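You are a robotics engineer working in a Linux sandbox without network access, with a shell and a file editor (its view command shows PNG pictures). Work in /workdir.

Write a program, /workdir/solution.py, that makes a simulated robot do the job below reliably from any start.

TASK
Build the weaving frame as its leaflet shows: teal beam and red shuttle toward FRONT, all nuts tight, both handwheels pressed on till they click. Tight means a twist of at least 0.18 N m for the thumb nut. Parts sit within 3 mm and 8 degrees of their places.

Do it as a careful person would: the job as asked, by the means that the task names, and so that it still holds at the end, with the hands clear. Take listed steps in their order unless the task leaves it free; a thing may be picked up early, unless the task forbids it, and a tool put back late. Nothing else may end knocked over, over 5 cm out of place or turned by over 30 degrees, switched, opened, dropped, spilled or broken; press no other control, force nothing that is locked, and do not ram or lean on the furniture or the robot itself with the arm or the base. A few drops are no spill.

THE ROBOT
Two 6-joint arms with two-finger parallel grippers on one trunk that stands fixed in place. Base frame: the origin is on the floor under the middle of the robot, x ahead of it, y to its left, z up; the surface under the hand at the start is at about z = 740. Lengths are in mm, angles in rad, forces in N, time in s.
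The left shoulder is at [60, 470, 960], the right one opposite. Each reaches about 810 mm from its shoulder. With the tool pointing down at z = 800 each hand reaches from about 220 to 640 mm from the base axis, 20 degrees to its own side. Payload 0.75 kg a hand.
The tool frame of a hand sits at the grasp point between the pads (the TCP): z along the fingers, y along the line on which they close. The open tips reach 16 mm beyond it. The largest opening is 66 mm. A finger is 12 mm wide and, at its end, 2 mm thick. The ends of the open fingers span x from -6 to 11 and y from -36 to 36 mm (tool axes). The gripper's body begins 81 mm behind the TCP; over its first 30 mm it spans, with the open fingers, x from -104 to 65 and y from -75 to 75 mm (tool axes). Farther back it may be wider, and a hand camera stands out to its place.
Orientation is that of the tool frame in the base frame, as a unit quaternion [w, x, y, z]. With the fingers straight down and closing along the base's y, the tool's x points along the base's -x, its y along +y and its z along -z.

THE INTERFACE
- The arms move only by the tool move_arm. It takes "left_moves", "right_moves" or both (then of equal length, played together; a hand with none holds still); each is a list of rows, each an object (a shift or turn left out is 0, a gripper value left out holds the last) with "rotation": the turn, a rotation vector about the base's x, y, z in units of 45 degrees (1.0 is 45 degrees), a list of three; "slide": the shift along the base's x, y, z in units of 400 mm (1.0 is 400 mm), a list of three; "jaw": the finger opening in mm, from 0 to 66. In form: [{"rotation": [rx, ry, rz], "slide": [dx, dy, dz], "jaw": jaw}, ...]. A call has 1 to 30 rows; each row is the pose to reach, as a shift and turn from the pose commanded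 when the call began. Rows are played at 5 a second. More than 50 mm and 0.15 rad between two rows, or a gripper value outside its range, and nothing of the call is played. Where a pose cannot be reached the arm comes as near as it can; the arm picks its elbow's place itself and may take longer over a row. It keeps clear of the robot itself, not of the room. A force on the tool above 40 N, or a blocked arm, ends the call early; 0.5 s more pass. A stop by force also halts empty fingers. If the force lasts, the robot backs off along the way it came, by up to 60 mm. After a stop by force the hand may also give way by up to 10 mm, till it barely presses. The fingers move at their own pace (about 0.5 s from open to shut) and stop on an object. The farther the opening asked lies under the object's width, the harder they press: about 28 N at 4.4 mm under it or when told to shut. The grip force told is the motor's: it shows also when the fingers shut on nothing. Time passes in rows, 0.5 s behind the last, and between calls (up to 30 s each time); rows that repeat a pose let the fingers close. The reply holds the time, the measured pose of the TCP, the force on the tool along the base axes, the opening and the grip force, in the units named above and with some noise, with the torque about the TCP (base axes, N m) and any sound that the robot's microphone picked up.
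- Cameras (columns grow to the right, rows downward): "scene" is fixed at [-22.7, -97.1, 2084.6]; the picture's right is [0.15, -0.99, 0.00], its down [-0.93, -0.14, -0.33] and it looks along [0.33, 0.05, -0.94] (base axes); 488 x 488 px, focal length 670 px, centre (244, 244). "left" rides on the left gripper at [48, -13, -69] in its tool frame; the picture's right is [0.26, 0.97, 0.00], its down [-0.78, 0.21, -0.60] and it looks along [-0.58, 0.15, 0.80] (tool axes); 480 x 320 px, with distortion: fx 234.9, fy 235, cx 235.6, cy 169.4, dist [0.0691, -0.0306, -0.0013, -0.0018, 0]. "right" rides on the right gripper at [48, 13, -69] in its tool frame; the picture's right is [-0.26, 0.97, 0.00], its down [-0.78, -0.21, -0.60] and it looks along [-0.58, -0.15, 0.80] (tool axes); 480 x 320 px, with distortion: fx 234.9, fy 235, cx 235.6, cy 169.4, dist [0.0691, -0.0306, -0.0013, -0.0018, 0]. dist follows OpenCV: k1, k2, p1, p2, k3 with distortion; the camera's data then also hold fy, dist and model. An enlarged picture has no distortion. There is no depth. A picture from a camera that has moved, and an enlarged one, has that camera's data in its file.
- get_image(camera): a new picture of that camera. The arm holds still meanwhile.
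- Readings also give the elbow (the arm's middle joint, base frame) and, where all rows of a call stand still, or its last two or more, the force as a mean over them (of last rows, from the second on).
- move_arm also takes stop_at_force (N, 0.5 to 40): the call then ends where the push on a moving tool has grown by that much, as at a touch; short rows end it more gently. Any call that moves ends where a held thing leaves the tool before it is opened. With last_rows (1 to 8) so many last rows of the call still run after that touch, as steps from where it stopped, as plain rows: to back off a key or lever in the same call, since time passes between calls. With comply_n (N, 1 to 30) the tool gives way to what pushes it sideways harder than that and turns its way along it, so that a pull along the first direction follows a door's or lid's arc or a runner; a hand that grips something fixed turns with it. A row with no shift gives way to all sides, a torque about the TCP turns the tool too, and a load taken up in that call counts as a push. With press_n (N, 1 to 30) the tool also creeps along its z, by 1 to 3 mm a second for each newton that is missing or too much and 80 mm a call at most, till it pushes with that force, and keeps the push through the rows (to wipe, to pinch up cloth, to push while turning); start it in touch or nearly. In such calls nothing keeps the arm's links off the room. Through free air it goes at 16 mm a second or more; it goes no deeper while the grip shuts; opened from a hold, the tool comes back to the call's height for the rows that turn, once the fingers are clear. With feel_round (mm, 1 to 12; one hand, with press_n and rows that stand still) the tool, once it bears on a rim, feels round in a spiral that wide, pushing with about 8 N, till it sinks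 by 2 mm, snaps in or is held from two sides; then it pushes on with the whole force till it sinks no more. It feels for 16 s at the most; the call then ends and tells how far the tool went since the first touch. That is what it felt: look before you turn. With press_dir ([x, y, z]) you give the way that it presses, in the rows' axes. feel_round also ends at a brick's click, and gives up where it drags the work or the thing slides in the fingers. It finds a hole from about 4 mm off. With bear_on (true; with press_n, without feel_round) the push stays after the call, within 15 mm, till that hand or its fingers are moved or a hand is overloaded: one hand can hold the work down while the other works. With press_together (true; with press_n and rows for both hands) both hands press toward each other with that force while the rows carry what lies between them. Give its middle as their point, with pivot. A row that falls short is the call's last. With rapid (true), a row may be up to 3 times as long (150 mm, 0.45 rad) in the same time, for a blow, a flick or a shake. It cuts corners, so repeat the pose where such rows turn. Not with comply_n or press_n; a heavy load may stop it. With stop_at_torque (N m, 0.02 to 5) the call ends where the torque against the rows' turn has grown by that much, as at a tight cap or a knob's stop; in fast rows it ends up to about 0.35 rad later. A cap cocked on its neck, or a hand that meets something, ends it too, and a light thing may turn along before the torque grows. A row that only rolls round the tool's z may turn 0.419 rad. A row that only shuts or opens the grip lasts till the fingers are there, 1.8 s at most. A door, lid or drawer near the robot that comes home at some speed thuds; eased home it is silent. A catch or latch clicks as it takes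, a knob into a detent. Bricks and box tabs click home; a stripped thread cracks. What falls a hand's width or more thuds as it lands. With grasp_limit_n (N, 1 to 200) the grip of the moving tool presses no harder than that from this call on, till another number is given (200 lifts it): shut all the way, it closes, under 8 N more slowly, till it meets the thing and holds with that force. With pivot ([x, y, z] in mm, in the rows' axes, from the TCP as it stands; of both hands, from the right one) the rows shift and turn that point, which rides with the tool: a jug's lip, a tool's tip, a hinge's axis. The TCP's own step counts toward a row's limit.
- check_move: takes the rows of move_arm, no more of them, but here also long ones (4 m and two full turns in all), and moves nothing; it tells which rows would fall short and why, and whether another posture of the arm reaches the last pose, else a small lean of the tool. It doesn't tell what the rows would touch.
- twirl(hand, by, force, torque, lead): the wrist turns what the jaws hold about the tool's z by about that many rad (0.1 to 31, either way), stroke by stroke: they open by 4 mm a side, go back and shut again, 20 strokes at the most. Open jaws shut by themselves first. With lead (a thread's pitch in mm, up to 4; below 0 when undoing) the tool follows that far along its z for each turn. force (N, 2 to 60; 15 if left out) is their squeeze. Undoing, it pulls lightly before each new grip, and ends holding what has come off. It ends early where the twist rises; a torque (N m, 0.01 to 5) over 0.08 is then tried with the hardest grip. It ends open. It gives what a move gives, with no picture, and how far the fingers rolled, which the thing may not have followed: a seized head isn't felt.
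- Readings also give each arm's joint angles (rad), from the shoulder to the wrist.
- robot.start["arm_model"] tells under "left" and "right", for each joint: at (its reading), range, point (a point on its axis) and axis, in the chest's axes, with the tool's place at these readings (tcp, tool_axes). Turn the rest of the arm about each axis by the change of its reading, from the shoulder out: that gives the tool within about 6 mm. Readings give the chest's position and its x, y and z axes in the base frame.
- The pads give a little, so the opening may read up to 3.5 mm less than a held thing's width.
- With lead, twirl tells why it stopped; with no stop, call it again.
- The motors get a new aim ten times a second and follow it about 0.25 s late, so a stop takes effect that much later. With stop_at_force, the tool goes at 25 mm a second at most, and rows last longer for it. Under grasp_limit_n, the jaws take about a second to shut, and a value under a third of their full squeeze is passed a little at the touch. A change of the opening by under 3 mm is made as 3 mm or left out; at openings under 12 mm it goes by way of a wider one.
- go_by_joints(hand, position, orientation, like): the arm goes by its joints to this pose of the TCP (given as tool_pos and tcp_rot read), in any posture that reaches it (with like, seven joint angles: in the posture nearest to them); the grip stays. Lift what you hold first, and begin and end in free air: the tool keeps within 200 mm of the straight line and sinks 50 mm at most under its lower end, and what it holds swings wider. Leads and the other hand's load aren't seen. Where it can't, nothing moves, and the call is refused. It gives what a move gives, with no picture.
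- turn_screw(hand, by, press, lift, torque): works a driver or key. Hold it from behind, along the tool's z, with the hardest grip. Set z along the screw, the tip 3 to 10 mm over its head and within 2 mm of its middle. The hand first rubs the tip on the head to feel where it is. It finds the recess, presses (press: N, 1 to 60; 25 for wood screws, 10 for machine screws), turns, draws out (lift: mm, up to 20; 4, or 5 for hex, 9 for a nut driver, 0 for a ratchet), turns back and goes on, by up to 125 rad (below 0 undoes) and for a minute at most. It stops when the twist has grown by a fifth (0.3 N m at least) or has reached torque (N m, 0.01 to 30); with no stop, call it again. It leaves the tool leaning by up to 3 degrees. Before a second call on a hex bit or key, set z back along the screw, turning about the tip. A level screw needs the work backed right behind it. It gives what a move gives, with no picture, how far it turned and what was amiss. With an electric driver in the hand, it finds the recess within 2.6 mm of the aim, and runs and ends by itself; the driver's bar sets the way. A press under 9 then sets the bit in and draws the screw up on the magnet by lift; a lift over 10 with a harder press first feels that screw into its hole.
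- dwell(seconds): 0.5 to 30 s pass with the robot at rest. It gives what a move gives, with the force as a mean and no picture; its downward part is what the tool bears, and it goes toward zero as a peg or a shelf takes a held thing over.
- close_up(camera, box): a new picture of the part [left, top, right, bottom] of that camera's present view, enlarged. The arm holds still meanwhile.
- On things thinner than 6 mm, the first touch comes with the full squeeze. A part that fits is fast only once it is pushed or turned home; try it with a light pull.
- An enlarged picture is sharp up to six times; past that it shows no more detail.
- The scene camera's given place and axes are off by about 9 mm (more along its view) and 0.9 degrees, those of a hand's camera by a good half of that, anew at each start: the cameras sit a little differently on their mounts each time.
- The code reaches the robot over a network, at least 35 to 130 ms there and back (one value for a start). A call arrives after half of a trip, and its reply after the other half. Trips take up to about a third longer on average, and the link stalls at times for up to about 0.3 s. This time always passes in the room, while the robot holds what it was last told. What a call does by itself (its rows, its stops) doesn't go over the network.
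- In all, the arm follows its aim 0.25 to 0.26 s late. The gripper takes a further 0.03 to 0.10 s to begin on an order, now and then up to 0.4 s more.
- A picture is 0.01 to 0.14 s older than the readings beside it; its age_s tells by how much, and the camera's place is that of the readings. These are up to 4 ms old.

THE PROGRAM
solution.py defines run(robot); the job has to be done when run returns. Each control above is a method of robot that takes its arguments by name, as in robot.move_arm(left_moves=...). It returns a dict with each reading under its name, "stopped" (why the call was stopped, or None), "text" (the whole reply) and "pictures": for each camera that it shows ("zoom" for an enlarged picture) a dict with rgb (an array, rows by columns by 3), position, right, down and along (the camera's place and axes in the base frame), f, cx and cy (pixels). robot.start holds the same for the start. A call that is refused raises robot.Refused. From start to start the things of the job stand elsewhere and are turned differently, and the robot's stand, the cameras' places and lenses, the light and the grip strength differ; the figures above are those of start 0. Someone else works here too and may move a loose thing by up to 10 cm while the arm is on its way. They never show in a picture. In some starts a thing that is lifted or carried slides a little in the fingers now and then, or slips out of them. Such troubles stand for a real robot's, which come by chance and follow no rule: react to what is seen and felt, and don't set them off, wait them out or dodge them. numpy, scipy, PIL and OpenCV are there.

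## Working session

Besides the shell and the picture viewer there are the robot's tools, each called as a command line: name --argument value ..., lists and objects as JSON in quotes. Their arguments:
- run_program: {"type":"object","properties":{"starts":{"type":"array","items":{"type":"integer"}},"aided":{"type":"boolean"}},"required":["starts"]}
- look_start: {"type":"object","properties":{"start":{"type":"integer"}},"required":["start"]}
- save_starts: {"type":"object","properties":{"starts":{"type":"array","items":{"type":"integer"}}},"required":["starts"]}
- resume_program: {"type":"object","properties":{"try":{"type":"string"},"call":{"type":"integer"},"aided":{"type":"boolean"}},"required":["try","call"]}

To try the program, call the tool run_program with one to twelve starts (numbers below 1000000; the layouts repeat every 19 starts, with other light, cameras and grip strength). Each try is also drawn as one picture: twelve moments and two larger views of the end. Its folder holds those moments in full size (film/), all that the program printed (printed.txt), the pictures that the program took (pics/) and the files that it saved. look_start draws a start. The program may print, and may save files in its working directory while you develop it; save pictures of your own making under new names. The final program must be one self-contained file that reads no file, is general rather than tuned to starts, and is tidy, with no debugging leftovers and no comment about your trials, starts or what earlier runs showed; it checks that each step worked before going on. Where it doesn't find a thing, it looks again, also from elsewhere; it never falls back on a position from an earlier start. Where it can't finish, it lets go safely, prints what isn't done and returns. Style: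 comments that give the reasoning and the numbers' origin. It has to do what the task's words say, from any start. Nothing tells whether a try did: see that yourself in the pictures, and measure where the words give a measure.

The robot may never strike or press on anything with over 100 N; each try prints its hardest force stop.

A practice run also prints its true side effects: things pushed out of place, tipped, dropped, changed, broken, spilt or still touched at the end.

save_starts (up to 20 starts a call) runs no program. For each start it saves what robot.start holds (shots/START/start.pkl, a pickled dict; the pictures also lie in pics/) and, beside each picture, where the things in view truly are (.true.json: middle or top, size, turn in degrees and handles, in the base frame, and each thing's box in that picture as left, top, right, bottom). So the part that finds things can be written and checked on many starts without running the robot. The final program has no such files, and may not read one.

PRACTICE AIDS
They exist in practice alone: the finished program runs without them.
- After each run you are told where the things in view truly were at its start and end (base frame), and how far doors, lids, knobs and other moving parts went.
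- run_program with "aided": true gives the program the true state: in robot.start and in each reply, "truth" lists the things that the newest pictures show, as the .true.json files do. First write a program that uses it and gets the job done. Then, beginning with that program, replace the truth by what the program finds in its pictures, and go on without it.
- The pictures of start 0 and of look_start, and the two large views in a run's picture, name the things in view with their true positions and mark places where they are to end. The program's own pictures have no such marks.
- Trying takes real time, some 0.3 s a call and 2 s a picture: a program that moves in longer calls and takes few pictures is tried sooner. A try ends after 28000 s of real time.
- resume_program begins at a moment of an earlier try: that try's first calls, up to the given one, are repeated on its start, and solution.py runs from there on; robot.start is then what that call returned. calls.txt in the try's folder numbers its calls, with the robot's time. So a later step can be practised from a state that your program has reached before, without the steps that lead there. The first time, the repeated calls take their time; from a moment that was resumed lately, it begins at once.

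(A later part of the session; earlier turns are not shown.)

```bash
cd /workdir && cat src/b_things.py src/c_kinematics.py
```

```text
# The kit's sizes were measured in close pictures. The mat's frame has its origin in the
# middle of the mat's top, with x away from the robot; the base's x points away from FRONT.
TABLE_Z, MAT_HALF, GRID_HALF = -9.0, np.array([169.0, 359.2]), np.array([160, 350])
BOARD, SIDE_HEIGHT, CAP_HEIGHT, NUT_HEIGHT, STUD_TOP = 16.0, 45.0, 12.0, 17.0, 82.0
STUD_X, STUD_Y = 95.0, 70.0
BEAM_X, STICK_X = 66.0, 30.0
SLOTS = [(0.0, 4.5, 16.0), (STICK_X, 3.5, 33.0), (BEAM_X, 6.5, 25.0)]  # x, half width, floor


def base_shape():
    def ring(inset, z):
        return [(a * (115 - inset), b * (86 - inset), z)
                for a, b in ((-1, -1), (1, -1), (1, 1), (-1, 1))]

    solids = [Solid([ring(0, 0), ring(0, BOARD - 1.2), ring(0.3, BOARD - 0.5), ring(1, BOARD)],
                    "board"), box((-108.8, -95), both(25), (BOARD, BOARD + 0.1), "label")]
    for x, y in itertools.product(both(STUD_X), both(STUD_Y)):
        solids += [lathe(2, [(BOARD, 2.9), (69, 2.9)], "mirror", (x, y, 0), 12),
                   lathe(2, [(69, 3), (STUD_TOP - 1, 3), (STUD_TOP, 2.1)], "steel", (x, y, 0), 12)]
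    return Shape(solids)


def side_shape():
    limits = sorted([(x * s + w * t, floor if t < 0 else SIDE_HEIGHT)
                     for x, w, floor in SLOTS for s in {1, 1 - 2 * (x > 0)} for t in (-1, 1)])
    limits = [(-110, SIDE_HEIGHT)] + limits + [(110, 0)]
    solids = [box(both(110), both(10), (0, SLOTS[0][2]), "wood")]
    solids += [box((a, b), both(10), (SLOTS[0][2], top), "wood")
               for (a, top), (b, _) in zip(limits, limits[1:]) if top > SLOTS[0][2]]
    return Shape(solids + [bore(x, SIDE_HEIGHT) for x in both(STUD_X)])


def bore(x, height):
    """A hole shows as a dark disc on both faces."""
    return lathe(2, [(-0.03, 3.6), (height + 0.03, 3.6)], "hole", (x, 0, 0), 12)


def beam_shape(colour):
    return Shape([lathe(1, [(-50, 14.6), (50, 14.6)], colour),
                  lathe(1, [(-59, 14), (59, 14)], "wood"),
                  lathe(1, [(-93.5, 6), (81, 6)], "wood")])


def slat_shape(half, height, drop, material, *more):
    """The heddle and the sticks rest on their ends; the middle hangs between the sides."""
    return Shape([box(both(half), both(80), (0, height), material),
                  box(both(half), both(59), (-drop, 0), material), *more])


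def cradle_solids(x, y):
    return [box((x + a, x + b), (y + c, y + d), (0, 12), "wood") for a, b, c, d in (
        (-26, 26, 9, 15), (-26, 26, -15, -9), (20.6, 26, -9, 9), (-26, -20.6, -9, 9))]


def mat_shape():
    """The mat with the holders that are fixed on it."""
    solids = [box(both(MAT_HALF[0]), both(MAT_HALF[1]), (TABLE_Z, 0), "mat"),
              box((-65, 155), (277, 283), (0, 8), "wood"),
              box((-65, 155), (324, 338), (0, 8), "wood")]
    solids += cradle_solids(-134, -150) + cradle_solids(-134, -220)
    solids += [box((-92, 167), (y - 7, y + 7), (0, 24), "wood") for y in (-177, -315)]
    return Shape(solids)


SHAPES = {
    "base": base_shape(),
    "side": side_shape(),
    "teal beam": beam_shape("teal"),
    "cream beam": beam_shape("cream"),
    "cap": Shape([box((-13, 43), both(10), (0, CAP_HEIGHT), "walnut"),
                  box((23.5, 34.5), both(9), (-6, 0), "walnut"), bore(0, CAP_HEIGHT)]),
    "nut": Shape([lathe(2, [(0, 12.8), (16, 12.8)], "mirror"),
                  lathe(2, [(0.1, 12), (NUT_HEIGHT, 12)], "brass"),
                  lathe(2, [(-0.03, 3.2), (1, 3.2)], "hole", n=12)]),
    "wheel": Shape([lathe(1, [(-8, 18.5), (-6.5, 19.9), (6.5, 19.9), (8, 18.5)], "black", n=32),
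                    lathe(1, [(0, 6.5), (8.03, 6.5)], "hole"),
                    lathe(1, [(-8.1, 8), (0, 8)], "brass")]),
    "heddle": slat_shape(4, 77, 7, "wood", box(both(4.02), both(58), (8, 65), "mirror")),
    "shed stick": slat_shape(3, 23.5, 8, "walnut"),
    "shuttle": slat_shape(3, 23.5, 8, "wood", box(both(5.2), both(52.5), (-1, 18), "red")),
    "mat": mat_shape(),
    "table": Shape([box((-205, 420), (-420, 560), (-40, TABLE_Z), "table")]),
}

# The fingers, measured in the hands' own pictures: x along the tip, y outward from the
# gripping face, z along the tool. Their faces toe in by 0.1 rad, so they hold by the tips.
FINGER_TIP = 16.0
FINGER = [[(-1.56, 0, FINGER_TIP), (8.41, 0, FINGER_TIP), (8.41, 1.88, FINGER_TIP),
           (-1.56, 1.88, FINGER_TIP)],
          [(-17.85, 4.55, -30), (17.57, 4.55, -30), (17.57, 22.3, -30), (-17.85, 22.3, -30)]]
KNUCKLE = [FINGER[1], [(-25, 6, -45), (29.5, 6, -45), (29.5, 29, -45), (-25, 29, -45)],
           [(-25, 6, -56), (29.5, 6, -56), (29.5, 29, -56), (-25, 29, -56)]]


def fingers_shape(opening):
    return Shape([Solid((np.array(rings) + (0, opening / 2, 0)) * (1, side, 1), "finger")
                  for rings in (FINGER, KNUCKLE) for side in (-1, 1)])

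# ======================================================================================
# The arms' geometry, from robot.start["arm_model"] and the cameras' data.
# ======================================================================================

SHOULDER = np.array([60.0, 470.0, 960.0])  # the left one; the right is its mirror image
UPPER_ARM, FOREARM, HAND = np.array([60.0, 0.0, 300.0]), 300.0, 199.8
LOWEST = np.array([-3.054, -1.815, 0.035, -3.054, -1.83, -3.054])
HIGHEST = np.array([3.054, 1.2217, 3.107, 3.054, 2.2, 3.054])
CAMERA_AT = np.array([47.8, -13.0, -69.3])  # left camera in its tool frame
CAMERA_AXES = np.array([[0.2563, 0.9666, 0], [-0.7753, 0.2055, -0.5972], [-0.5772, 0.153, 0.8021]])


def hinge(axis, angles):
    """Turns about the y (1) or z (2) axis, one matrix for each angle."""
    a, b = (axis + 1) % 3, (axis + 2) % 3
    T = np.tile(np.eye(4), np.shape(angles) + (1, 1))
    T[..., a, a] = T[..., b, b] = np.cos(angles)
    T[..., b, a], T[..., a, b] = np.sin(angles), -np.sin(angles)
    return T


def links(side, q):
    """Shoulder, elbow, wrist and tool poses in the robot's frame; side is 1 for left."""
    shoulder = pose(SHOULDER * (1, side, 1)) @ hinge(2, -side * q[..., 0]) @ hinge(1, q[..., 1])
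    elbow = shoulder @ pose(UPPER_ARM) @ hinge(1, q[..., 2])
    wrist = elbow @ shift(z=FOREARM) @ hinge(2, -side * q[..., 3]) @ hinge(1, q[..., 4])
    return shoulder, elbow, wrist, wrist @ hinge(2, -side * q[..., 5]) @ shift(z=HAND)


def joints_for(side, T):
    """Joint angles, elbow up, for tool poses in the robot's frame. A pose that is too far
    away gives a straight arm."""
    w = T[..., :3, 3] - T[..., :3, 2] * HAND - SHOULDER * (1, side, 1)
    heading, out = np.arctan2(w[..., 1], w[..., 0]), np.hypot(w[..., 0], w[..., 1])
    upper, crank = np.linalg.norm(UPPER_ARM), np.arctan2(UPPER_ARM[0], UPPER_ARM[2])
    cosine = ((w ** 2).sum(-1) - upper ** 2 - FOREARM ** 2) / (2 * upper * FOREARM)
    bend = np.arccos(np.clip(cosine, -1, 1))
    lift = (np.arctan2(out, w[..., 2]) - crank
            - np.arctan2(FOREARM * np.sin(bend), upper + FOREARM * np.cos(bend)))
    M = hinge(1, -lift - bend - crank) @ hinge(2, -heading) @ T
    return np.stack([-side * heading, lift, bend + crank,
                     -side * np.arctan2(M[..., 1, 2], M[..., 0, 2]),
                     np.arccos(np.clip(M[..., 2, 2], -1, 1)),
                     -side * np.arctan2(M[..., 2, 1], -M[..., 2, 0])], -1)


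def nominal_mount(side):
    axes = CAMERA_AXES * (1, side, 1) * np.array([[side], [1], [1]])
    return pose(CAMERA_AT * (1, side, 1), Rotation.from_matrix(axes.T).as_matrix())


class Calibration:
    """Where an arm's tool truly is, in the mat's frame, for given joint readings.

    Unknown are a zero error for each joint, the sag of three joints under the arm's
    weight, the robot's place by the mat and the camera's seat on the gripper. They are
    fitted anew to all camera poses that have been measured on the mat's grid."""

    SPREAD = np.r_[[0.04] * 6, [0.01] * 3, 30, 30, 4, 0.004, 0.004, 0.04, [0.4] * 3, [0.004] * 3]

    def __init__(self, side, stand, mount):
        self.side, self.first_stand, self.first_mount = side, stand, mount
        self.values = np.zeros(len(self.SPREAD))
        self.doubt = np.diag(self.SPREAD ** 2)
        self.readings, self.poses, self.weights = [], [], []

    def stand(self, values=None):
        values = self.values if values is None else values
        return nudge(self.first_stand, values[9:15])

    def mount(self, values=None):
        values = self.values if values is None else values
        return nudge(self.first_mount, values[15:])

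    def error(self, q, values=None):
        values = self.values if values is None else values
        upper = np.sin(q[..., 1] + 0.2)
        fore = np.sin(q[..., 1] + q[..., 2])
        hand = np.sin(q[..., 1] + q[..., 2] + q[..., 4])
        error = np.zeros(q.shape) + values[:6]
        error[..., 1] += values[6] * (upper + fore / 2 - 1.2)
        error[..., 2] += values[7] * (fore + hand / 4 - 1.0)
        error[..., 4] += values[8] * hand
        return error

    def tool(self, q, values=None):
        return self.stand(values) @ links(self.side, q + self.error(q, values))[3]

    def camera(self, q, values=None):
        return self.tool(q, values) @ self.mount(values)

    def joints(self, T):
        """The readings at which the tool truly has these poses."""
        true = joints_for(self.side, inverse(self.stand()) @ T)
        return true - self.error(true - self.error(true))

    def slopes(self, q):
        camera = self.camera(q)
        return np.stack([gap(camera, self.camera(q, self.values + step)) / 1e-5
                         for step in np.eye(len(self.values)) * 1e-5], -1)

    def camera_doubt(self, q):
        slopes = self.slopes(q)
        return slopes @ self.doubt @ slopes.T + MODEL_DOUBT

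    def learn(self, q, camera, doubt):
        self.readings.append(q)
        self.poses.append(camera)
        self.weights.append(np.linalg.inv(doubt + MODEL_DOUBT))
        q, poses, weights = (np.array(v) for v in (self.readings, self.poses, self.weights))
        for round_ in range(3):
            miss, slopes = gap(self.camera(q), poses), self.slopes(q)
            # After the first round, poses that disagree with the rest lose their say.
            odd = np.einsum("ni,nij,nj->n", miss, weights, miss) * (round_ > 0)
            weighted = (weights / (1 + odd / 40)[:, None, None]) @ slopes
            information = np.einsum("nia,nib->ab", weighted, slopes) + np.diag(self.SPREAD ** -2)
            push = np.einsum("nia,ni->a", weighted, miss) - self.values / self.SPREAD ** 2
            self.doubt = np.linalg.inv(information)
            self.values = self.values + self.doubt @ push


# What the fitted model leaves over: 0.3 mm and 0.1 degrees.
MODEL_DOUBT = np.diag([0.3 ** 2] * 3 + [0.0015 ** 2] * 3)
```

```bash
cd /workdir && cat src/d_edges.py src/e_locate.py
```

```text
# ======================================================================================
# Measuring in pictures: the edges that the shapes predict are looked for across
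# themselves, and poses are shifted until both agree. Poses are in the mat's frame.
# ======================================================================================

UNKNOWN = -1
LOG_FLOOR = 12.0  # keeps the grain of dark pixels out of their logarithm


def chroma(rgb):
    """Two colour coordinates that shading leaves nearly unchanged."""
    v = np.log(rgb + LOG_FLOOR)
    return v @ np.array([[1, -1.5], [0, 3], [-1, -1.5]], v.dtype)


CHROMAS = chroma(PALETTE)
# How far a material's chroma may stray; the last entry is for an unknown background.
TONE_SPREAD = np.array([{"hole": 0.5, "mirror": 0.5, "brass": 0.25, "red": 0.35, "teal": 0.3,
                         "label": 0.25}.get(m, 0.16) for m in MATERIALS] + [9.0])
BRIGHTNESS = np.log(PALETTE.mean(1) + LOG_FLOOR)


def bluish(rgb):
    """The mat is the only blue thing about."""
    v = cv2.GaussianBlur(rgb, (0, 0), 0.8) + 4
    return (v[..., 2] > 1.12 * v[..., 0]) & (v[..., 2] > 1.04 * v[..., 1]) & (v[..., 2] > 30)


class View:
    """An undistorted picture, the camera's pose, and what rode with the robot then."""

    def __init__(self, picture, T, tint=None):
        raw = picture["rgb"].astype(np.float32)
        self.f, self.T = picture["f"], T
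        self.centre = np.array([picture["cx"], picture["cy"]]) - 0.5
        self.size = np.array(raw.shape[1::-1])
        self.blue = bluish(raw)
        self.tint = np.ones(3) if tint is None else tint
        if self.blue.mean() > 0.04:
            gain = PALETTE[0] / np.median(raw[self.blue], 0)
            self.tint = gain / gain.mean()
        self.rgb = raw * self.tint.astype(np.float32)
        self.riders = []  # the hands and their loads at that moment, as (thing, pose)

    def project(self, points):
        c = (points - self.T[:3, 3]) @ self.T[:3, :3]
        return c[..., :2] / np.maximum(c[..., 2:], 1.0) * self.f + self.centre

    def depth(self, points):
        return (points - self.T[:3, 3]) @ self.T[:3, 2]

    def rays(self, pixels):
        """Rays whose length counts depth along the camera's axis."""
        return np.c_[(pixels - self.centre) / self.f, np.ones(len(pixels))] @ self.T[:3, :3].T

    def holds(self, pixels, margin):
        return ((pixels >= margin) & (pixels <= self.size - 1 - margin)).all(-1)

    def colours(self, pixels, image=None):
        grid = pixels.reshape(len(pixels), -1, 2).astype(np.float32)
        image = self.rgb if image is None else image
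        values = cv2.remap(image, grid, None, cv2.INTER_LINEAR, None, cv2.BORDER_REPLICATE)
        return values.reshape(pixels.shape[:-1] + image.shape[2:])

    def stage(self, things):
        """All that this picture may show, as (thing, pose) pairs."""
        taken = [thing for thing, _ in self.riders]
        return self.riders + [(t, t.T) for t in things if t.holder is None and t not in taken]


def cast(stage, origin, rays):
    """What each ray meets first: depth, place in the stage, material and surface normal."""
    depth = np.full(len(rays), 1e5)
    which, material = np.full((2, len(rays)), UNKNOWN)
    normal = np.zeros((len(rays), 3))
    ways = unit(rays)

    def meets(towards, radius, subset):
        far = np.linalg.norm(towards)
        return far <= radius or ways[subset] @ towards > np.sqrt(far ** 2 - radius ** 2)

    everyone = np.arange(len(rays))
    for k, (thing, T) in enumerate(stage):
        shape = thing.shape
        near = everyone[meets(carry(T, shape.middle) - origin, shape.radius, everyone)].ravel()
        if not len(near):
            continue
        start = (origin - T[:3, 3]) @ T[:3, :3]
        for solid, centre, radius in zip(shape.solids, carry(T, shape.centres), shape.radii):
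            chosen = near[meets(centre - origin, radius, near)].ravel()
            if not len(chosen):
                continue
            slope = rays[chosen] @ (T[:3, :3] @ solid.normals.T)
            slope[slope == 0] = 1e-12
            cross = (solid.offsets - solid.normals @ start) / slope
            entries = np.where(slope < 0, cross, -1e9)
            entry = entries.max(1)
            leave = np.where(slope > 0, cross, 1e9).min(1)
            hit = (entry > 1) & (entry < leave) & (entry < depth[chosen])
            rows = chosen[hit]
            depth[rows], which[rows], material[rows] = entry[hit], k, solid.material
            normal[rows] = solid.normals[entries[hit].argmax(1)] @ T[:3, :3].T
    return depth, which, material, normal


def outline(view, shape, T, spacing):
    """Points on the creases and silhouettes that face the camera, with the direction
    across each in the picture, and the edge that each lies on."""
    sight = (view.T[:3, 3] - T[:3, 3]) @ T[:3, :3] - shape.ends.mean(1)
    facing = (np.einsum("eki,ei->ek", shape.sides, sight) > 0).sum(1)
    edges = np.flatnonzero((facing == 1) | ((facing == 2) & ~shape.round))
    ends = carry(T, shape.ends[edges])
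    ahead = view.depth(ends).min(1) > 5
    edges, ends = edges[ahead], ends[ahead]
    along = np.diff(view.project(ends), axis=1)[:, 0]
    # Marks are spread evenly over all edges in a row, so that short facets get their share.
    bounds = np.r_[0, np.cumsum(np.minimum(np.linalg.norm(along, axis=1), 600))]
    marks = np.arange(spacing / 2, bounds[-1], spacing)
    k = np.searchsorted(bounds, marks) - 1
    share = ((marks - bounds[k]) / (bounds[k + 1] - bounds[k]))[:, None]
    points = ends[k, 0] * (1 - share) + ends[k, 1] * share
    return points, unit(along[k])[:, ::-1] * (1, -1), edges[k]


class Marks:
    """Points on lines of known shape, each with the places across its line where the
    picture shows such a line (found, in px) and how much they look like it (likeness)."""

    STEP = 0.5  # px between the samples of a profile

    def _peaks(self, signal, span):
        """Keeps the signal's maxima that lie within the span, to a fraction of a step."""
        places = (np.arange(signal.shape[1]) - signal.shape[1] // 2) * self.STEP
        before, after = np.roll(signal, 1, 1), np.roll(signal, -1, 1)
        peak = (signal >= before) & (signal > after) & (np.abs(places) < span[:, None])
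        peak[:, [0, -1]] = False
        bend = np.minimum(before - 2 * signal + after, -1e-6)
        self.found = places + np.clip((before - after) / bend / 2, -0.5, 0.5) * self.STEP
        self.likeness = self.likeness * peak

    def pull(self):
        """Pixels that each point moves across its edge per mm of shift in the room."""
        view = self.view
        lean = ((view.project(self.points) - view.centre) * self.across).sum(1) / view.f
        return (np.c_[self.across, -lean] * self.scale[:, None]) @ view.T[:3, :3].T

    def jacobian(self, pivot):
        pull = self.pull()
        return np.c_[pull, np.cross(self.points - pivot, pull)]

    def nearest(self, predicted, blur):
        """For each point the best edge near its predicted offset: offset and weight."""
        weight = self.likeness / (1 + ((self.found - predicted[:, None]) / blur) ** 2) ** 2
        best = weight.argmax(1)[:, None]
        return (np.take_along_axis(v, best, 1)[:, 0] for v in (self.found, weight))


class Edges(Marks):
    """The visible edge points of one thing in one view, and how well each place across
    them looks like the expected edge."""

    def __init__(self, view, stage, thing, reach, spacing=4.0):
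        own = [t for t, _ in stage].index(thing)
        self.view, self.T = view, stage[own][1]
        points, across, edge = outline(view, thing.shape, self.T, spacing)
        pixels = view.project(points)
        inside = view.holds(pixels, 4)
        points, across, pixels, edge = (v[inside] for v in (points, across, pixels, edge))
        depth, n = view.depth(points), len(points)
        # One ray tells whether the edge is hidden, and one to either side what it divides.
        rays = view.rays(np.r_[pixels - 1.5 * across, pixels + 1.5 * across, pixels])
        met, which, material, normal = cast(stage, view.T[:3, 3], rays)
        spots, normal = (rays * met[:, None]).reshape(3, n, 3), normal.reshape(3, n, 3)[:2]
        hidden = met[2 * n:] < depth - 0.6
        met, which, material = (v.reshape(3, n)[:2] for v in (met, which, material))
        crowded = ((which != own) & (met < depth - 3 - 8 * depth / view.f)).any(0)
        bent = (normal[0] * normal[1]).sum(1) < 0.7
        stepped = np.abs(((spots[1] - spots[0]) * normal).sum(2)).min(0) > 1.5
        keep = (~hidden & ~crowded & (which == own).any(0)
                & ((material[0] != material[1]) | bent | stepped))
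        self.points, self.across, self.edge = points[keep], across[keep], edge[keep]
        self.material, self.up = material[:, keep], normal[:, keep, 2]
        self.count = len(self.points)
        if self.count:
            self.scale = view.f / depth[keep]  # px per mm
            self._profile(pixels[keep], reach)

    def _profile(self, pixels, reach):
        """reach: how far to look, in mm."""
        span = np.clip(reach * self.scale, 2.5, 24)
        half = int(span.max() / self.STEP) + 1
        line = np.arange(-half - 4, half + 5) * self.STEP
        middle = pixels[:, None] + self.across[:, None] * line[None, :, None]
        along = (self.across[:, ::-1] * (1, -1))[:, None]
        rgb = sum(self.view.colours(middle + along * s) for s in (-1, 0, 1)) / 3
        slope = np.linalg.norm(rgb[:, 6:-2] - rgb[:, 2:-6], axis=2)
        level = (rgb[:, 6:-2] + rgb[:, 2:-6]).mean(2) / 2
        strength = slope / (level + 30)
        tone = chroma(rgb)
        change = np.linalg.norm(np.diff(CHROMAS[self.material], axis=0)[0], axis=1)
        misfit = 0
        for side, found in ((0, tone[:, :-8]), (1, tone[:, 8:])):
            material = self.material[side]
            off = np.linalg.norm(found - CHROMAS[material][:, None], axis=2)
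            misfit = misfit + (off / (TONE_SPREAD[material] + 0.15 * change)[:, None]) ** 2
        # Light falls from above, so an upward face is brighter than an upright one.
        bright = BRIGHTNESS[self.material] + 0.5 * np.clip(self.up, 0, 1)
        rise = np.where((self.material == UNKNOWN).any(0), 0, bright[1] - bright[0])
        found_rise = np.log((rgb[:, 8:].mean(2) + LOG_FLOOR) / (rgb[:, :-8].mean(2) + LOG_FLOOR))
        wrong_way = np.maximum(-found_rise * np.sign(rise)[:, None], 0)
        misfit = misfit + (wrong_way * np.abs(rise)[:, None] / 0.06) ** 2
        self.likeness = strength ** 2 / (strength ** 2 + 0.15 ** 2) / (1 + misfit / 4) ** 2
        self._peaks(slope, span)
        # Edges between like surfaces often fail to show, and count less.
        self.expect = np.clip(change / 0.6 + np.abs(rise), 0.15, 1.0)
        self.expect[(self.material == MATERIALS.index("mirror")).any(0)] *= 0.6


def settle(rows, prior_step, prior_doubt, reach, step=None):
    """The step that brings marks onto what the pictures show, and its covariance.
    rows: (marks, jacobian) pairs. Far edges are let go as the estimate firms up."""
    prior = np.linalg.inv(prior_doubt)
    step = np.zeros(len(prior)) if step is None else step
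    for share in (0.5, 0.35, 0.25, 0.15, 0.1):
        information, push = prior.copy(), prior @ prior_step
        for marks, slopes in rows:
            blur = np.maximum(share * reach * marks.scale, 0.6)
            found, weight = marks.nearest(slopes @ step, blur[:, None])
            # Neighbouring points share their errors, so each counts as 0.7 px and 0.3 mm.
            weight = weight * marks.expect / (0.7 ** 2 + (0.3 * marks.scale) ** 2)
            information += (slopes.T * weight) @ slopes
            push += slopes.T @ (weight * found)
        step = np.linalg.solve(information, push)
    return step, np.linalg.inv(information)


def agreement(rows, step):
    """The share of the expected edges that the pictures show, and how many were expected."""
    seen = expected = 0.0
    for marks, slopes in rows:
        _, weight = marks.nearest(slopes @ step, np.maximum(0.6 * marks.scale, 1.3)[:, None])
        seen += np.minimum(weight / 0.4, 1) @ marks.expect
        expected += marks.expect.sum()
    return seen / max(expected, 1e-6), expected


def sweep(rows, steps, blur):
    """Tries all these steps and returns the one that lays most marks on likely edges."""
    score = np.zeros(len(steps))
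    for marks, slopes in rows:
        some = np.arange(0, marks.count, 1 + marks.count // 150)
        width = max(blur * np.median(marks.scale) / marks.STEP, 1.5)
        spread = cv2.dilate(marks.likeness[some].astype(np.float32), np.ones((1, int(width) | 1)))
        spread = np.pad(cv2.GaussianBlur(spread, (4 * int(width) + 1, 1), width / 2), ((0, 0), (1, 1)))
        places = np.rint(slopes[some] @ steps.T / marks.STEP).astype(int) + spread.shape[1] // 2
        hits = np.take_along_axis(spread, np.clip(places, 0, spread.shape[1] - 1), 1)
        score += marks.expect[some] @ hits * marks.count / len(some)
    return steps[score.argmax()]


def fit(group, views, things, spread, reaches, poses=None, search=None):
    """Shifts and turns a group of things, as one, onto their edges in the views.

    spread: the covariance of the first thing's pose beforehand. search: steps to try out
    first. Returns the new poses, their covariance, the agreement and the edge count."""
    poses = [thing.world for thing in group] if poses is None else poses
    start = poses[0]
    others = [[(t, T) for t, T in view.stage(things) if t not in group] for view in views]
    for round_, reach in enumerate(reaches):
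        rows = []
        for view, rest in zip(views, others):
            stage = rest + list(zip(group, poses))
            for thing in group:
                edges = Edges(view, stage, thing, reach, 3.0 if reach < 3 else 5.0)
                if edges.count:
                    rows.append((edges, edges.jacobian(poses[0][:3, 3])))
        step = None
        if search is not None and round_ == 0:
            step, reach = sweep(rows, search, 1.5), 3.0
        step, doubt = settle(rows, gap(poses[0], start), spread, reach, step)
        motion = nudge(poses[0], step) @ inverse(poses[0])
        poses = [motion @ T for T in poses]
    return (poses, doubt) + agreement(rows, step)

# ======================================================================================
# Where the cameras are. The mat's printed grid (10 mm, every fifth line bold) gives a hand
# camera's true pose; the fingers in its picture give its seat on the gripper.
# ======================================================================================

def camera_pose(picture):
    axes = np.array([picture["right"], picture["down"], picture["along"]], float).T
    return pose(picture["position"], Rotation.from_matrix(axes).as_matrix())


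def from_above(view, z, low, high, cell, image):
    """The image as it would lie on the level z: rows count x and columns y."""
    x, y = (np.arange(a, b, cell) for a, b in zip(low, high))
    points = np.stack(np.broadcast_arrays(x[:, None], y[None, :], z), -1)
    pixels = view.project(points)
    return view.colours(pixels, image), view.holds(pixels, 1) & (view.depth(points) > 1)


def on_level(view, pixels, z):
    rays = view.rays(pixels)
    return view.T[:3, 3] + rays * (z - view.T[2, 3]) / np.minimum(rays[:, 2:], -1e-3)


def find_mat(picture, height):
    """The mat's rough pose in the robot's frame: the rectangle that holds most blue."""
    view = View(picture, camera_pose(picture))
    cell, low, high = 5.0, np.array([50.0, -750.0]), np.array([950.0, 750.0])
    blue, _ = from_above(view, height, low, high, cell, view.blue.astype(np.float32))
    grid = np.stack(np.meshgrid(*[np.arange(-90, 91) * cell] * 2, indexing="ij"), -1)
    best = (0, None)
    for yaw in np.arange(-40, 41, 2) * DEG:
        beyond = (np.abs(grid @ turn(EZ * yaw)[:2, :2]) - MAT_HALF).max(-1)
        kernel = np.where(beyond < 0, 1 + beyond.clip(-30) / 100, -1.0 * (beyond < 30))
        score = cv2.filter2D(blue, -1, kernel.astype(np.float32), borderType=cv2.BORDER_CONSTANT)
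        x, y = low + np.array(np.unravel_index(score.argmax(), score.shape)) * cell
        best = max(best, (score.max(), flat(x, y, height, yaw)), key=lambda pair: pair[0])
    return best[1] if best[0] * cell ** 2 > 0.08 * 4 * MAT_HALF.prod() else None


def open_mat(view):
    """Pixels well inside the bare mat, its pale lines included."""
    closed = cv2.morphologyEx(view.blue.astype(np.uint8), cv2.MORPH_CLOSE, np.ones((3, 3)))
    return cv2.erode(closed, np.ones((7, 7))) > 0


def paleness(view, blur):
    return cv2.GaussianBlur(np.log(view.rgb[..., :2].sum(2) + 10), (0, 0), blur)


class GridLines(Marks):
    """The middles of the grid's cell sides that a view shows."""

    def __init__(self, view, reach):
        x, y = np.meshgrid(*[np.arange(-half, half + 1, 10.0) for half in GRID_HALF])
        nodes = np.c_[x.ravel(), y.ravel(), 0 * x.ravel()]
        along = np.repeat([EX, EY], len(nodes), 0)
        points = np.r_[nodes, nodes] + 5 * along
        pixels = view.project(points)
        keep = ((points[:, :2] <= GRID_HALF).all(1) & (view.depth(points) > 20)
                & view.holds(pixels, 4))
        keep[keep] = open_mat(view)[tuple(pixels[keep, ::-1].T.astype(int))]
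        points, along, pixels = points[keep], along[keep], pixels[keep]
        tangent = view.project(points + along) - pixels
        across = unit(tangent)[:, ::-1] * (1, -1)
        apart = np.abs(((view.project(points + along[:, [1, 0, 2]]) - pixels) * across).sum(1))
        keep = apart > 0.45  # lines under 4.5 px apart run together
        self.view, self.points, self.across = view, points[keep], across[keep]
        self.count = len(self.points)
        if not self.count:
            return
        self.scale, self.expect = view.f / view.depth(self.points), np.ones(self.count)
        line = np.arange(-20, 21)[None, :, None] * self.STEP
        middle = pixels[keep, None] + self.across[:, None] * line
        pale = paleness(view, 0.6)
        profile = np.mean([view.colours(middle + tangent[keep, None] * s, pale)
                           for s in np.linspace(-3.6, 3.6, 7)], 0)
        ridge = profile[:, 4:-4] - (profile[:, :-8] + profile[:, 8:]) / 2
        self.likeness = np.clip(ridge / 0.04, 0, 1)
        self._peaks(ridge, np.maximum(min(reach, 4.5) * apart[keep], 1.2))


def trace_grid(view, spread):
    """Moves the view's camera onto the grid. Returns the pose's covariance if enough of
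    the grid is seen and agrees, else None."""
    start = view.T
    for reach in (4.0, 2.5, 1.5):
        lines = GridLines(view, reach)
        if lines.count < 25:
            break
        slopes = -lines.jacobian(view.T[:3, 3])
        step, doubt = settle([(lines, slopes)], gap(view.T, start), spread, reach)
        view.T = nudge(view.T, step)
    else:
        found, weight = lines.nearest(slopes @ step, 2.0)
        clear = weight > 0.2
        miss = np.abs(found - slopes @ step) / lines.scale
        if clear.mean() > 0.6 and np.median(miss[clear]) < 0.3:
            return doubt
    view.T = start
    return None


def guess_from_grid(view):
    """A camera pose from the grid alone, for a start that is up to 8 degrees and 25 mm
    off in height: the turn from where the two families of lines meet, the height and the
    place from their spacing and phase, up to whole bold squares."""
    pale, inside = paleness(view, 1.0), open_mat(view)
    if inside.mean() < 0.03:
        return view.T
    xx, yy, xy = (cv2.Sobel(pale, -1, a, b) for a, b in ((2, 0), (0, 2), (1, 1)))
    ridge = np.hypot((xx - yy) / 2, xy) - (xx + yy) / 2
    a, b, c = (cv2.GaussianBlur(v * inside, (0, 0), 2.5)
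               for v in (xx * xx + xy * xy, xy * (xx + yy), yy * yy + xy * xy))
    chosen = inside & (ridge > np.percentile(ridge[inside], 75))
    pixels = np.argwhere(chosen)[:, ::-1]
    angle = np.arctan2(2 * b, a - c)[chosen] / 2
    rays = view.rays(pixels)
    planes = np.cross(rays, view.rays(pixels + np.c_[-np.sin(angle), np.cos(angle)]))
    steep = unit(rays)[:, 2] < -0.4
    runs_along = (np.abs(planes[:, 1]) < np.abs(planes[:, 0])).astype(int)[steep]
    rays, weight = rays[steep], np.minimum(ridge[chosen], np.percentile(ridge[chosen], 92))[steep]
    ways = [line_direction(rays[runs_along == k], weight[runs_along == k], k) for k in (0, 1)]
    righting = Rotation.from_matrix([ways[0], ways[1], np.cross(*ways)]).as_matrix()
    rays = rays @ righting.T
    slants = [(rays[:, k] / -rays[:, 2])[runs_along != k] for k in (0, 1)]
    weights = [weight[runs_along != k] for k in (0, 1)]
    heights = view.T[2, 3] + np.arange(-30, 30, 0.25)
    waves = [np.exp(0.2j * np.pi * heights[:, None] * s) @ w for s, w in zip(slants, weights)]
    best = np.argmax(np.abs(waves[0]) + np.abs(waves[1]))
    T = pose((0, 0, heights[best]), righting @ view.T[:3, :3])
    for k in (0, 1):
        phase = np.angle(waves[k][best]) * 5 / np.pi
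        line = (heights[best] * slants[k] - phase) / 10
        on = np.abs(line - np.rint(line)) < 0.25
        fifth = np.rint(line[on]).astype(int) % 5
        boldness = np.bincount(fifth, weights[k][on] ** 2, 5) / (np.bincount(fifth, None, 5) + 1)
        place = GRID_HALF[k] - phase - 10 * boldness.argmax()
        T[k, 3] = place + 50 * np.rint((view.T[k, 3] - place) / 50)
    return T


def line_direction(rays, weight, axis):
    """The direction near that axis about which the rays bunch into the fewest planes."""
    ahead, aside, down = rays[:, axis], rays[:, 1 - axis], -rays[:, 2]
    best = np.zeros(2)
    for span, step, width in ((0.15, 0.01, 0.006), (0.012, 0.002, 0.003)):
        trials, bins = np.arange(-span, span + 1e-9, step), int(3.2 / width)
        sharpness = []
        for swing in best[0] + trials:
            angle = np.arctan2(aside - swing * ahead, down - (best[1] + trials)[:, None] * ahead)
            slot = ((angle + 1.6) / width).astype(int) + bins * np.arange(len(trials))[:, None]
            counts = np.bincount(slot.ravel(), np.tile(weight, len(trials)), bins * len(trials))
            counts = counts.reshape(len(trials), bins)
            spikes = cv2.GaussianBlur(counts, (3, 1), 0) - cv2.blur(counts, (int(0.06 / width) | 1, 1))
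            sharpness.append((spikes ** 2).sum(1))
        best = best + trials[list(np.unravel_index(np.argmax(sharpness), (len(trials),) * 2))]
    return unit(np.eye(3)[axis] + best[0] * np.eye(3)[1 - axis] - best[1] * EZ)


def count_squares(view):
    """Shifts the camera by whole bold squares till the mat ends where its blue does."""
    rim = np.array([(s * MAT_HALF[0], t * MAT_HALF[1], 0) for s, t in itertools.product(
        np.linspace(-1, 1, 41), repeat=2) if max(abs(s), abs(t)) == 1])
    outward = np.trunc(rim / np.r_[MAT_HALF, 1])
    blue = view.blue.astype(np.float32)
    spots = on_level(view, np.argwhere(open_mat(view))[::20, ::-1], 0.0)

    def merit(move):
        inner, outer = (view.project(rim + s * outward - move) for s in (-6, 6))
        seen = view.holds(inner, 1) & view.holds(outer, 1)
        ends = view.colours(inner, blue) * (1 - view.colours(outer, blue))
        spilt = (np.abs(spots + move)[:, :2] > MAT_HALF + 6).any(1).mean()
        return ends @ seen - 300 * spilt - np.linalg.norm(move) / 25

    moves = np.array(list(itertools.product(range(-100, 101, 50), range(-100, 101, 50), [0])))
    view.T = pose(max(moves, key=merit)) @ view.T


def find_mount(side, shots):
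    """The camera's pose in the tool frame, from pictures of the empty fingers at several
    openings, and how well their outlines agree. shots: (picture, opening) pairs."""
    nominal = nominal_mount(side)
    views = [View(picture, nominal) for picture, _ in shots]
    hands = [Thing("fingers", fingers_shape(opening), pose()) for _, opening in shots]

    def rows_for(reach):
        rows = []
        for view, hand in zip(views, hands):
            edges = Edges(view, [(hand, hand.T)], hand, reach)
            # Only the outlines of the fingers' straight ends are known exactly.
            edges.expect = 1.0 * ((edges.points[:, 2] > -20) & (edges.material == UNKNOWN).any(0))
            rows.append((edges, -edges.jacobian(view.T[:3, 3])))
        return rows

    # The fingers are the darkest thing in view: try all seats for the strongest contrast.
    moves = np.array(list(itertools.product(np.arange(-16, 17, 1.6), repeat=3)))
    contrast = np.zeros(len(moves))
    for view, (edges, _) in zip(views, rows_for(1.0)):
        some = np.flatnonzero(edges.expect)[::3]
        outward = edges.across[some] * np.where(edges.material[1, some] == UNKNOWN, 1, -1)[:, None]
        pixels = view.project(edges.points[some] - moves[:, None])
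        light = np.log(cv2.GaussianBlur(view.rgb.max(2), (0, 0), 1.5) + LOG_FLOOR)
        rise = view.colours(pixels + 4 * outward, light) - view.colours(pixels - 4 * outward, light)
        contrast += np.clip(rise, -0.6, 0.6).sum(1)
    mount = pose(moves[contrast.argmax()]) @ nominal
    spread = np.diag([6.0 ** 2] * 3 + [0.015 ** 2] * 3)
    for reach in (2.5, 1.5, 0.8, 0.8):
        for view in views:
            view.T = mount
        rows = rows_for(reach)
        step, _ = settle(rows, gap(mount, nominal), spread, reach)
        mount = nudge(mount, step)
    return mount, agreement(rows, step)[0]
```

```bash
cd /workdir && cat src/f_room.py src/g_arm.py src/h_bench.py
```

```text
# ======================================================================================
# Keeping clear: a height map of all that stands about, and points that outline a hand.
# ======================================================================================

def skin(solid, spacing):
    """Points all over a convex solid's edges and on lines between its corners."""
    corners = solid.corners
    pairs = solid.ends if len(corners) > 12 else itertools.combinations(corners, 2)
    points = np.concatenate([np.linspace(a, b, 2 + int(np.linalg.norm(b - a) / spacing))
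                             for a, b in pairs])
    points = points[(points @ solid.normals.T - solid.offsets).max(1) > -0.5]
    _, first = np.unique(np.rint(points / (0.6 * spacing)), axis=0, return_index=True)
    return np.r_[corners, points[first]] if len(corners) <= 12 else points[first]


def skin_of(solids, spacing):
    return np.concatenate([skin(solid, spacing) for solid in solids])


# The gripper behind the fingers: rail and motor, an idle camera on a bracket, the camera in
# use (13 mm to either side) and the wrist, in the tool frame.
BODY = Shape([box(both(32), both(75), (-112, -81), "finger"),
              box(both(32), both(40), (-205, -112), "finger"),
              box((-116, -32), both(24), (-145, -95), "finger"),
              box((32, 67), both(32), (-95, -66), "finger")])
BODY_SKIN = skin_of(BODY.solids, 16)
FINGER_SKIN = np.r_[skin(Solid(FINGER, "finger"), 5), skin(Solid(KNUCKLE, "finger"), 10),
                    skin(box(both(20), (4, 30), (-81, -56), "finger"), 14)]
SKINS = {name: skin_of([s for s in shape.solids if s.material != MATERIALS.index("hole")], 8)
         for name, shape in SHAPES.items() if name not in ("mat", "table")}


def finger_points(*openings):
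    return np.concatenate([(FINGER_SKIN + (0, opening / 2, 0)) * (1, side, 1)
                           for opening in openings for side in (-1, 1)])


CUPBOARD = (-65.0, -435.0)  # the near corner of its tall part, with 25 mm to spare


class Heights:
    """The highest point of anything over each 1.5 mm cell, spread by a few margins."""

    CELL, LOW, SIZE = 1.5, np.array([-330.0, -540.0]), (500, 800)
    MARGINS = (0.8, 2.0, 3.5, 6.0, 12.0)

    def __init__(self, stand, placed):
        """stand: the robot's pose. placed: (shape, pose) pairs."""
        x, y = np.meshgrid(*[low + np.arange(n) * self.CELL
                             for low, n in zip(self.LOW, self.SIZE)], indexing="ij")
        # The leaflet leans back from 30 mm behind the mat; a cloth lies off its left end.
        self.top = np.where(np.abs(y) < 235, np.clip(1.35 * (x - 205), TABLE_Z, 260), TABLE_Z)
        self.top = np.maximum(self.top, np.clip(y - 430, TABLE_Z, 45)).astype(np.float32)
        # A cupboard stands by the table's right end, and the arms' plate before its front.
        self.top[y < CUPBOARD[1]] = 60
        self.top[(y < CUPBOARD[1]) & (x > CUPBOARD[0])] = 2000
        self.top[(x - stand[0, 3]) * stand[0, 0] + (y - stand[1, 3]) * stand[1, 0] < 195] = 90
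        for shape, T in placed:
            for solid in shape.solids:
                self._add(carry(T, solid.corners))
        self.spread = {}

    def _add(self, corners):
        cells = (corners[:, 1::-1] - self.LOW[::-1]) / self.CELL
        low = np.maximum(np.floor(cells.min(0)).astype(int) - 1, 0)
        high = np.maximum(np.ceil(cells.max(0)).astype(int) + 2, 0)
        patch = self.top[low[1]:high[1], low[0]:high[0]]
        if patch.size:
            mask = np.zeros(patch.shape, np.uint8)
            hull = cv2.convexHull(np.rint((cells - low) * 16).astype(np.int32))
            cv2.fillConvexPoly(mask, hull, 1, cv2.LINE_8, 4)
            np.maximum(patch, corners[:, 2].max(), out=patch, where=mask > 0)

    def ceiling(self, margin):
        if margin not in self.spread:
            size = 2 * int(margin / self.CELL) + 1
            disc = cv2.getStructuringElement(cv2.MORPH_ELLIPSE, (size, size))
            self.spread[margin] = cv2.dilate(self.top, disc) + margin / 2
        return self.spread[margin]

    def under(self, points, margin):
        cells = np.rint((points[..., :2] - self.LOW) / self.CELL).astype(int)
        return self.ceiling(margin)[cells[..., 0].clip(0, self.SIZE[0] - 1),
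                                    cells[..., 1].clip(0, self.SIZE[1] - 1)]

    def clear(self, poses, points, margin):
        """Whether the points, riding with each of these poses, stay that far off."""
        clear = np.ones(len(poses), bool)
        # Every fifth point weeds out most poses at a fifth of the cost.
        for some in (points[::5], points):
            T = poses[clear]
            moved = some @ T[:, :3, :3].swapaxes(1, 2) + T[:, None, :3, 3]
            clear[clear] = (moved[..., 2] >= self.under(moved, margin)).all(1)
        return clear

    def room(self, poses, points):
        """The widest margin that the points keep at each pose; 0 where they would touch."""
        room, alive = np.zeros(len(poses)), np.arange(len(poses))
        for margin in self.MARGINS:
            alive = alive[self.clear(poses[alive], points, margin)]
            room[alive] = margin
        return room

# ======================================================================================
# Moving an arm. Paths are lists of joint readings, one for each row of move_arm.
# ======================================================================================

# A joint stays put till its aim is this far off (measured by reversing each in turn).
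SLACK = np.array([0.003, 0.011, 0.011, 0.006, 0.003, 0.006])
# Limits with room for slack and zero errors; they also keep elbow and wrist from going
# straight, where the controller loses its way.
SAFE_LOW = np.array([-1.5, -1.5, 0.45, -2.0, 0.35, -2.98])
SAFE_HIGH = np.array([2.2, 1.19, 2.9, 2.0, 2.1, 2.98])
WIDEST = 66.0
WHOLE_PICTURE = [0, 0, 480, 320]


class Trouble(Exception):
    """A step did not come out as it should."""


class Arm:
    def __init__(self, robot, name, stand):
        self.robot, self.name = robot, name
        self.side = 1 if name == "left" else -1
        self.model = Calibration(self.side, stand, nominal_mount(self.side))
        self.other = self.load = self.tint = None
        self.read(robot.start)
        self.aim = self.q.copy()

    def read(self, reply):
        # The robot lists a dummy third joint.
        self.q = np.delete(np.array(reply[self.name + "_joint angles"], float), 2)
        self.opening = reply[self.name + "_width"]
        self.force = np.array(reply[self.name + "_ft_force"], float)

    @property
    def tool(self):
        return self.model.tool(self.q)

    def reaches(self, poses):
        """How far inside its limits the nearest joint stays, for each pose."""
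        q = self.model.joints(poses)
        _, elbow, wrist, _ = links(self.side, q)
        forearm = carry(self.model.stand(), np.linspace(elbow[..., :3, 3], wrist[..., :3, 3], 6))
        fouls = ((forearm[..., 0] > CUPBOARD[0] - 25) & (forearm[..., 1] < CUPBOARD[1] + 25)).any(0)
        return np.minimum(q - SAFE_LOW, SAFE_HIGH - q).min(-1) - fouls * 9

    def outline(self):
        """Points on the hand and its load, in the tool frame."""
        parts = [BODY_SKIN, finger_points(self.opening)]
        if self.load is not None:
            parts.append(carry(self.load.T, SKINS[self.load.name]))
        return np.concatenate(parts)

    def riders(self, tool):
        riders = [(Thing("fingers", fingers_shape(self.opening)), tool)]
        return riders + ([] if self.load is None else [(self.load, tool @ self.load.T)])

    def rows(self, path, jaw=None):
        """Rows for move_arm. Each joint is aimed ahead by its slack, the way it is going."""
        start = links(self.side, self.aim)[3]
        lead, last, rows = np.clip(self.aim - self.q, -SLACK, SLACK), self.q, []
        for q in path:
            lead = np.clip(lead + SLACK * (q - last) / 0.0012, -SLACK, SLACK)
            self.aim, last = q + lead, q
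            step = gap(start, links(self.side, self.aim)[3])
            rows.append({"slide": list(step[:3] / 400), "rotation": list(step[3:] / (np.pi / 4))})
            if jaw is not None:
                rows[-1]["jaw"] = float(np.clip(jaw, 0, WIDEST))
        return rows

    def note(self, reply):
        """Takes in a reply's readings for both arms."""
        for arm in (self, self.other):
            arm.read(reply)
            arm.aim = arm.q + np.clip(arm.aim - arm.q, -SLACK, SLACK)
        return reply

    def play(self, path, jaw=None, **options):
        """Runs a path, in as many calls as it takes, unless a call is stopped."""
        for first in range(0, len(path), 30):
            rows = self.rows(path[first:first + 30], jaw)
            reply = self.note(self.robot.move_arm(**{self.name + "_moves": rows}, **options))
            if reply["stopped"]:
                self.aim = self.q.copy()
                break
        return reply

    def paced(self, knots, pace):
        """A path through joint knots, eased at both ends. pace: mm a row at the most; a turn
        of 0.1 rad counts as 36 mm, which keeps rows within 50 mm and 0.15 rad."""
        knots = np.array([self.q] + list(knots))
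        fine = np.concatenate([np.linspace(a, b, 2 + int(np.abs(b - a).max() / 0.03))[1:]
                               for a, b in zip(knots, knots[1:])])
        fine = np.r_[[self.q], fine]
        tools = links(self.side, fine)[3]
        steps = gap(tools[:-1], tools[1:])
        lengths = np.maximum(np.linalg.norm(steps[:, :3], axis=1),
                             360 * np.linalg.norm(steps[:, 3:], axis=1)) + 1e-9
        way = np.r_[0, np.cumsum(lengths)]
        count = int(np.ceil(way[-1] / pace)) + 2 * (way[-1] > 12)
        speeds = np.minimum(np.minimum(np.arange(count) + 1, count - np.arange(count)) / 2.5, 1)
        marks = np.cumsum(speeds) / speeds.sum() * way[-1]
        return np.stack([np.interp(marks, way, column) for column in fine.T], 1)

    def straight(self, *poses):
        """Joint knots along straight lines through these tool poses."""
        knots = []
        for start, end in zip((self.tool,) + poses, poses):
            step = gap(start, end)
            shares = np.linspace(0, 1, 2 + int(max(size_of(step)) / 8))[1:]
            knots += [nudge(start, step * share) for share in shares]
        return self.model.joints(np.array(knots))

    def line(self, *poses, pace=20.0, **options):
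        return self.play(self.paced(self.straight(*poses), pace), **options)

    def home_in(self, T, within=0.7, tries=4):
        """Corrects the pose till the readings put the tool that near. Returns the miss."""
        for _ in range(tries):
            far, turned = size_of(gap(self.tool, T))
            if far < within and turned < within / 2:
                break
            self.line(T)
        return size_of(gap(self.tool, T))[0]

    def grip(self, opening, **options):
        return self.play([self.q], jaw=opening, **options)

    def shoot(self, box=WHOLE_PICTURE):
        """An enlarged picture has no distortion, so even the whole view is taken as one."""
        return self.robot.close_up(camera=self.name, box=list(box))["pictures"]["zoom"]

    def look(self, picture=None):
        """A view from where the hand is, placed by the mat's grid where it shows. Every
        such view also improves the arm's calibration."""
        picture = self.shoot() if picture is None else picture
        # The camera's given pose is finer than the joint readings, which are rounded.
        self.q = joints_for(self.side, camera_pose(picture) @ inverse(nominal_mount(self.side)))
        view = View(picture, self.model.camera(self.q), self.tint)
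        self.tint, expected = view.tint, view.T
        spread = self.model.camera_doubt(self.q)
        doubt = None
        if np.trace(spread[3:, 3:]) < 0.012 ** 2:
            doubt = trace_grid(view, 25 * spread)
        if doubt is None and np.trace(spread[3:, 3:]) > 0.006 ** 2:
            view.T = guess_from_grid(view)
            doubt = trace_grid(view, np.diag([10.0 ** 2] * 3 + [0.05 ** 2] * 3))
            if doubt is not None and not self.model.poses:
                count_squares(view)
        miss = gap(expected, view.T)
        view.placed = doubt is not None and miss @ np.linalg.solve(spread + doubt, miss) < 120
        if view.placed:
            self.model.learn(self.q, view.T, doubt)
        view.T = self.model.camera(self.q)
        view.riders = self.riders(self.tool) + self.other.riders(self.other.tool)
        view.riders.append((Thing("body", BODY), self.other.tool))
        log('look', self.name, view.placed, np.round(miss * [1, 1, 1, 1e3, 1e3, 1e3], 1), doubt is not None and round(float(miss @ np.linalg.solve(spread + doubt, miss))), view=view)  #DEV
        return view

# ======================================================================================
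# The bench: what is known of the room, getting about in it, and looking at things.
# ======================================================================================

DOWN = spin(EY, np.pi)  # the tool pointing down, its camera on the robot's side
REST = np.array([0.5, -0.62, 2.2, 0.0, 1.56, 0.5])  # folded beside the mat, hand high
MAT_OVER_FLOOR = 749.0  # the table's 740 and the mat's 9; the calibration refines it


class Bench:
    def __init__(self, robot):
        self.robot = robot
        mat = find_mat(robot.start["pictures"]["scene"], MAT_OVER_FLOOR)
        self.arms = [Arm(robot, name, inverse(mat)) for name in ("left", "right")]
        self.arms[0].other, self.arms[1].other = self.arms[::-1]
        self.fixtures = [Thing(name, SHAPES[name], pose()) for name in ("mat", "table")]
        self.parts = []
        self.views = []

    @property
    def things(self):
        return self.fixtures + self.parts

    def heights(self, without=(), more=()):
        placed = [(t.shape, t.T) for t in self.things
                  if t.holder is None and t not in without and t.name != "table"]
        if not self.parts:  # nothing has been found yet: keep over the tallest part
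            placed.append((Shape([box(both(260), both(430), (0, 95), "wood")]), pose()))
        return Heights(self.arms[0].model.stand(), placed + list(more))

    def route(self, arm, goal, heights):
        """Joint knots to the goal that keep clear, by way of raised poses if need be."""
        points = arm.outline()

        def raised(q, lift):
            T = arm.model.tool(q)
            inward = unit((arm.model.stand() @ links(arm.side, q)[0] - T)[:3, 3] * (1, 1, 0))
            poses = np.array([pose(EZ * lift + inward * pull) @ T for pull in (0, 20, 50, 90)])
            able = np.flatnonzero(arm.reaches(poses) > 0)
            return [arm.model.joints(poses[able[0]])] if lift and len(able) else []

        def along(knots):
            knots = [arm.q] + knots
            return arm.model.tool(np.concatenate([
                np.linspace(a, b, 2 + int(np.abs(b - a).max() / 0.015))
                for a, b in zip(knots, knots[1:])]))

        lifts = sorted(itertools.product((0, 25, 50, 90, 140), repeat=2), key=sum)
        for margin in (12.0, 6.0):
            for first, last in lifts:
                knots = raised(arm.q, first) + raised(goal, last) + [goal]
                poses = along(knots)
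                # The ends may be tighter than the way between them.
                ends = np.minimum(*[np.linalg.norm(gap(poses, T)[:, :3], axis=1)
                                    for T in (poses[0], poses[-1])]) < 2 * margin
                if (heights.clear(poses[~ends], points, margin).all()
                        and heights.clear(poses[ends][1:], points, 0.8).all()):
                    return knots
        return None

    def travel(self, arm, goal, jaw=None):
        """Takes an arm to these joint readings through free air."""
        knots = self.route(arm, goal, self.heights())
        if knots is None:
            raise Trouble(f"no free way for the {arm.name} arm")
        reply = arm.play(arm.paced(knots, 36 if arm.load is None else 26), jaw)
        if reply["stopped"] or np.abs(arm.q - goal).max() > 0.08:
            log('travel', reply["text"][:300], arm.q - goal)  #DEV
            raise Trouble(f"the {arm.name} arm was held up on its way")

    def rest(self, arm):
        if np.abs(arm.q - REST).max() > 0.1:
            self.travel(arm, REST)

    def viewpoints(self, arm, target, distance, heading=None, lean=(0, 0)):
        """Joint readings that show a point ahead of the fingers, best first."""
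        mount = arm.model.mount()
        spot = carry(mount, unit(np.array([0, -0.36, 1])) * distance)  # clear of the fingers
        out = unit((target - carry(arm.model.stand(), SHOULDER * (1, arm.side, 1))) * (1, 1, 0))
        choices = np.array(list(itertools.product(
            range(-180, 180, 15), range(-30, 61, 10), range(-30, 31, 15)))) * DEG
        tilts = Rotation.from_rotvec(choices[:, 1:2] * np.cross(out, EZ) + choices[:, 2:] * out)
        poses = hinge(2, choices[:, 0]) @ DOWN
        poses[:, :3, :3] = tilts.as_matrix() @ poses[:, :3, :3]
        poses[:, :3, 3] = target - poses[:, :3, :3] @ spot
        q = arm.model.joints(poses)
        steepness = -unit(target - (poses @ mount)[:, :3, 3])[:, 2]
        cost = np.linalg.norm(choices[:, 1:] - np.array(lean) * DEG, axis=1) + 3 * (1 - steepness)
        cost += (0.15 * np.abs(q - arm.q).max(1) if heading is None
                 else 0.7 * np.abs(wrap(choices[:, 0] - heading * DEG)))
        good = np.flatnonzero((arm.reaches(poses) > 0.02) & (steepness > 0.45))
        good = good[np.argsort(cost[good])[:120]]
        return q[good[self.heights().clear(poses[good], arm.outline(), 12.0)]]

    def view_of(self, arm, target, distance, heading=None, lean=(0, 0)):
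        """Goes and looks at a point. Returns None if this arm cannot get it in view."""
        for farther in (1.0, 1.25, 1.6):
            goals = self.viewpoints(arm, np.array(target, float), distance * farther, heading, lean)
            if len(goals):
                self.rest(arm.other)
                self.travel(arm, goals[0])
                return self.look(arm)
        return None

    def look(self, arm):
        self.views.append(arm.look())
        return self.views[-1]

    def calibrate(self, arm):
        """Finds the camera's seat and the arm's errors, and so surveys its half of the mat."""
        side = arm.side
        self.rest(arm.other)
        # The first view takes in a corner of the mat, which tells the bold squares apart.
        self.travel(arm, self.viewpoints(arm, np.array([-120, side * 290.0, 0]), 290, 0)[0])
        shots = []
        for opening in (22.0, 42.0, WIDEST):
            arm.grip(opening)
            shots.append((arm.shoot(), arm.opening))
        arm.model.first_mount, agrees = find_mount(side, shots)
        log('mount', arm.name, gap(nominal_mount(side), arm.model.first_mount) * [1, 1, 1, 1e3, 1e3, 1e3], agrees)  #DEV
        self.views.append(arm.look(shots[-1][0]))
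        # Headings and leans differ, so that each joint's error shows.
        for x, y, heading, lean in ((-90, 150, 0, (0, 0)), (-50, 300, 60, (-10, 15)),
                                    (70, 300, 15, (0, -15)), (90, 200, -30, (10, 0)),
                                    (0, 200, -75, (20, 15)), (-60, 20, -30, (10, -15)),
                                    (80, 30, 0, (20, 0))):
            self.view_of(arm, (x, side * y, 0), 250, side * heading, (lean[0], side * lean[1]))

    def unfold(self):
        """From wherever they start, both arms go outward, level or rising, to their rests."""
        paths = [arm.paced(arm.straight(arm.model.tool(REST)), 36) for arm in self.arms]
        count = max(len(path) for path in paths)
        rows = {arm.name + "_moves": arm.rows(np.r_[path, [REST] * count][:count], WIDEST)
                for arm, path in zip(self.arms, paths)}
        self.arms[0].note(self.robot.move_arm(**rows))
```

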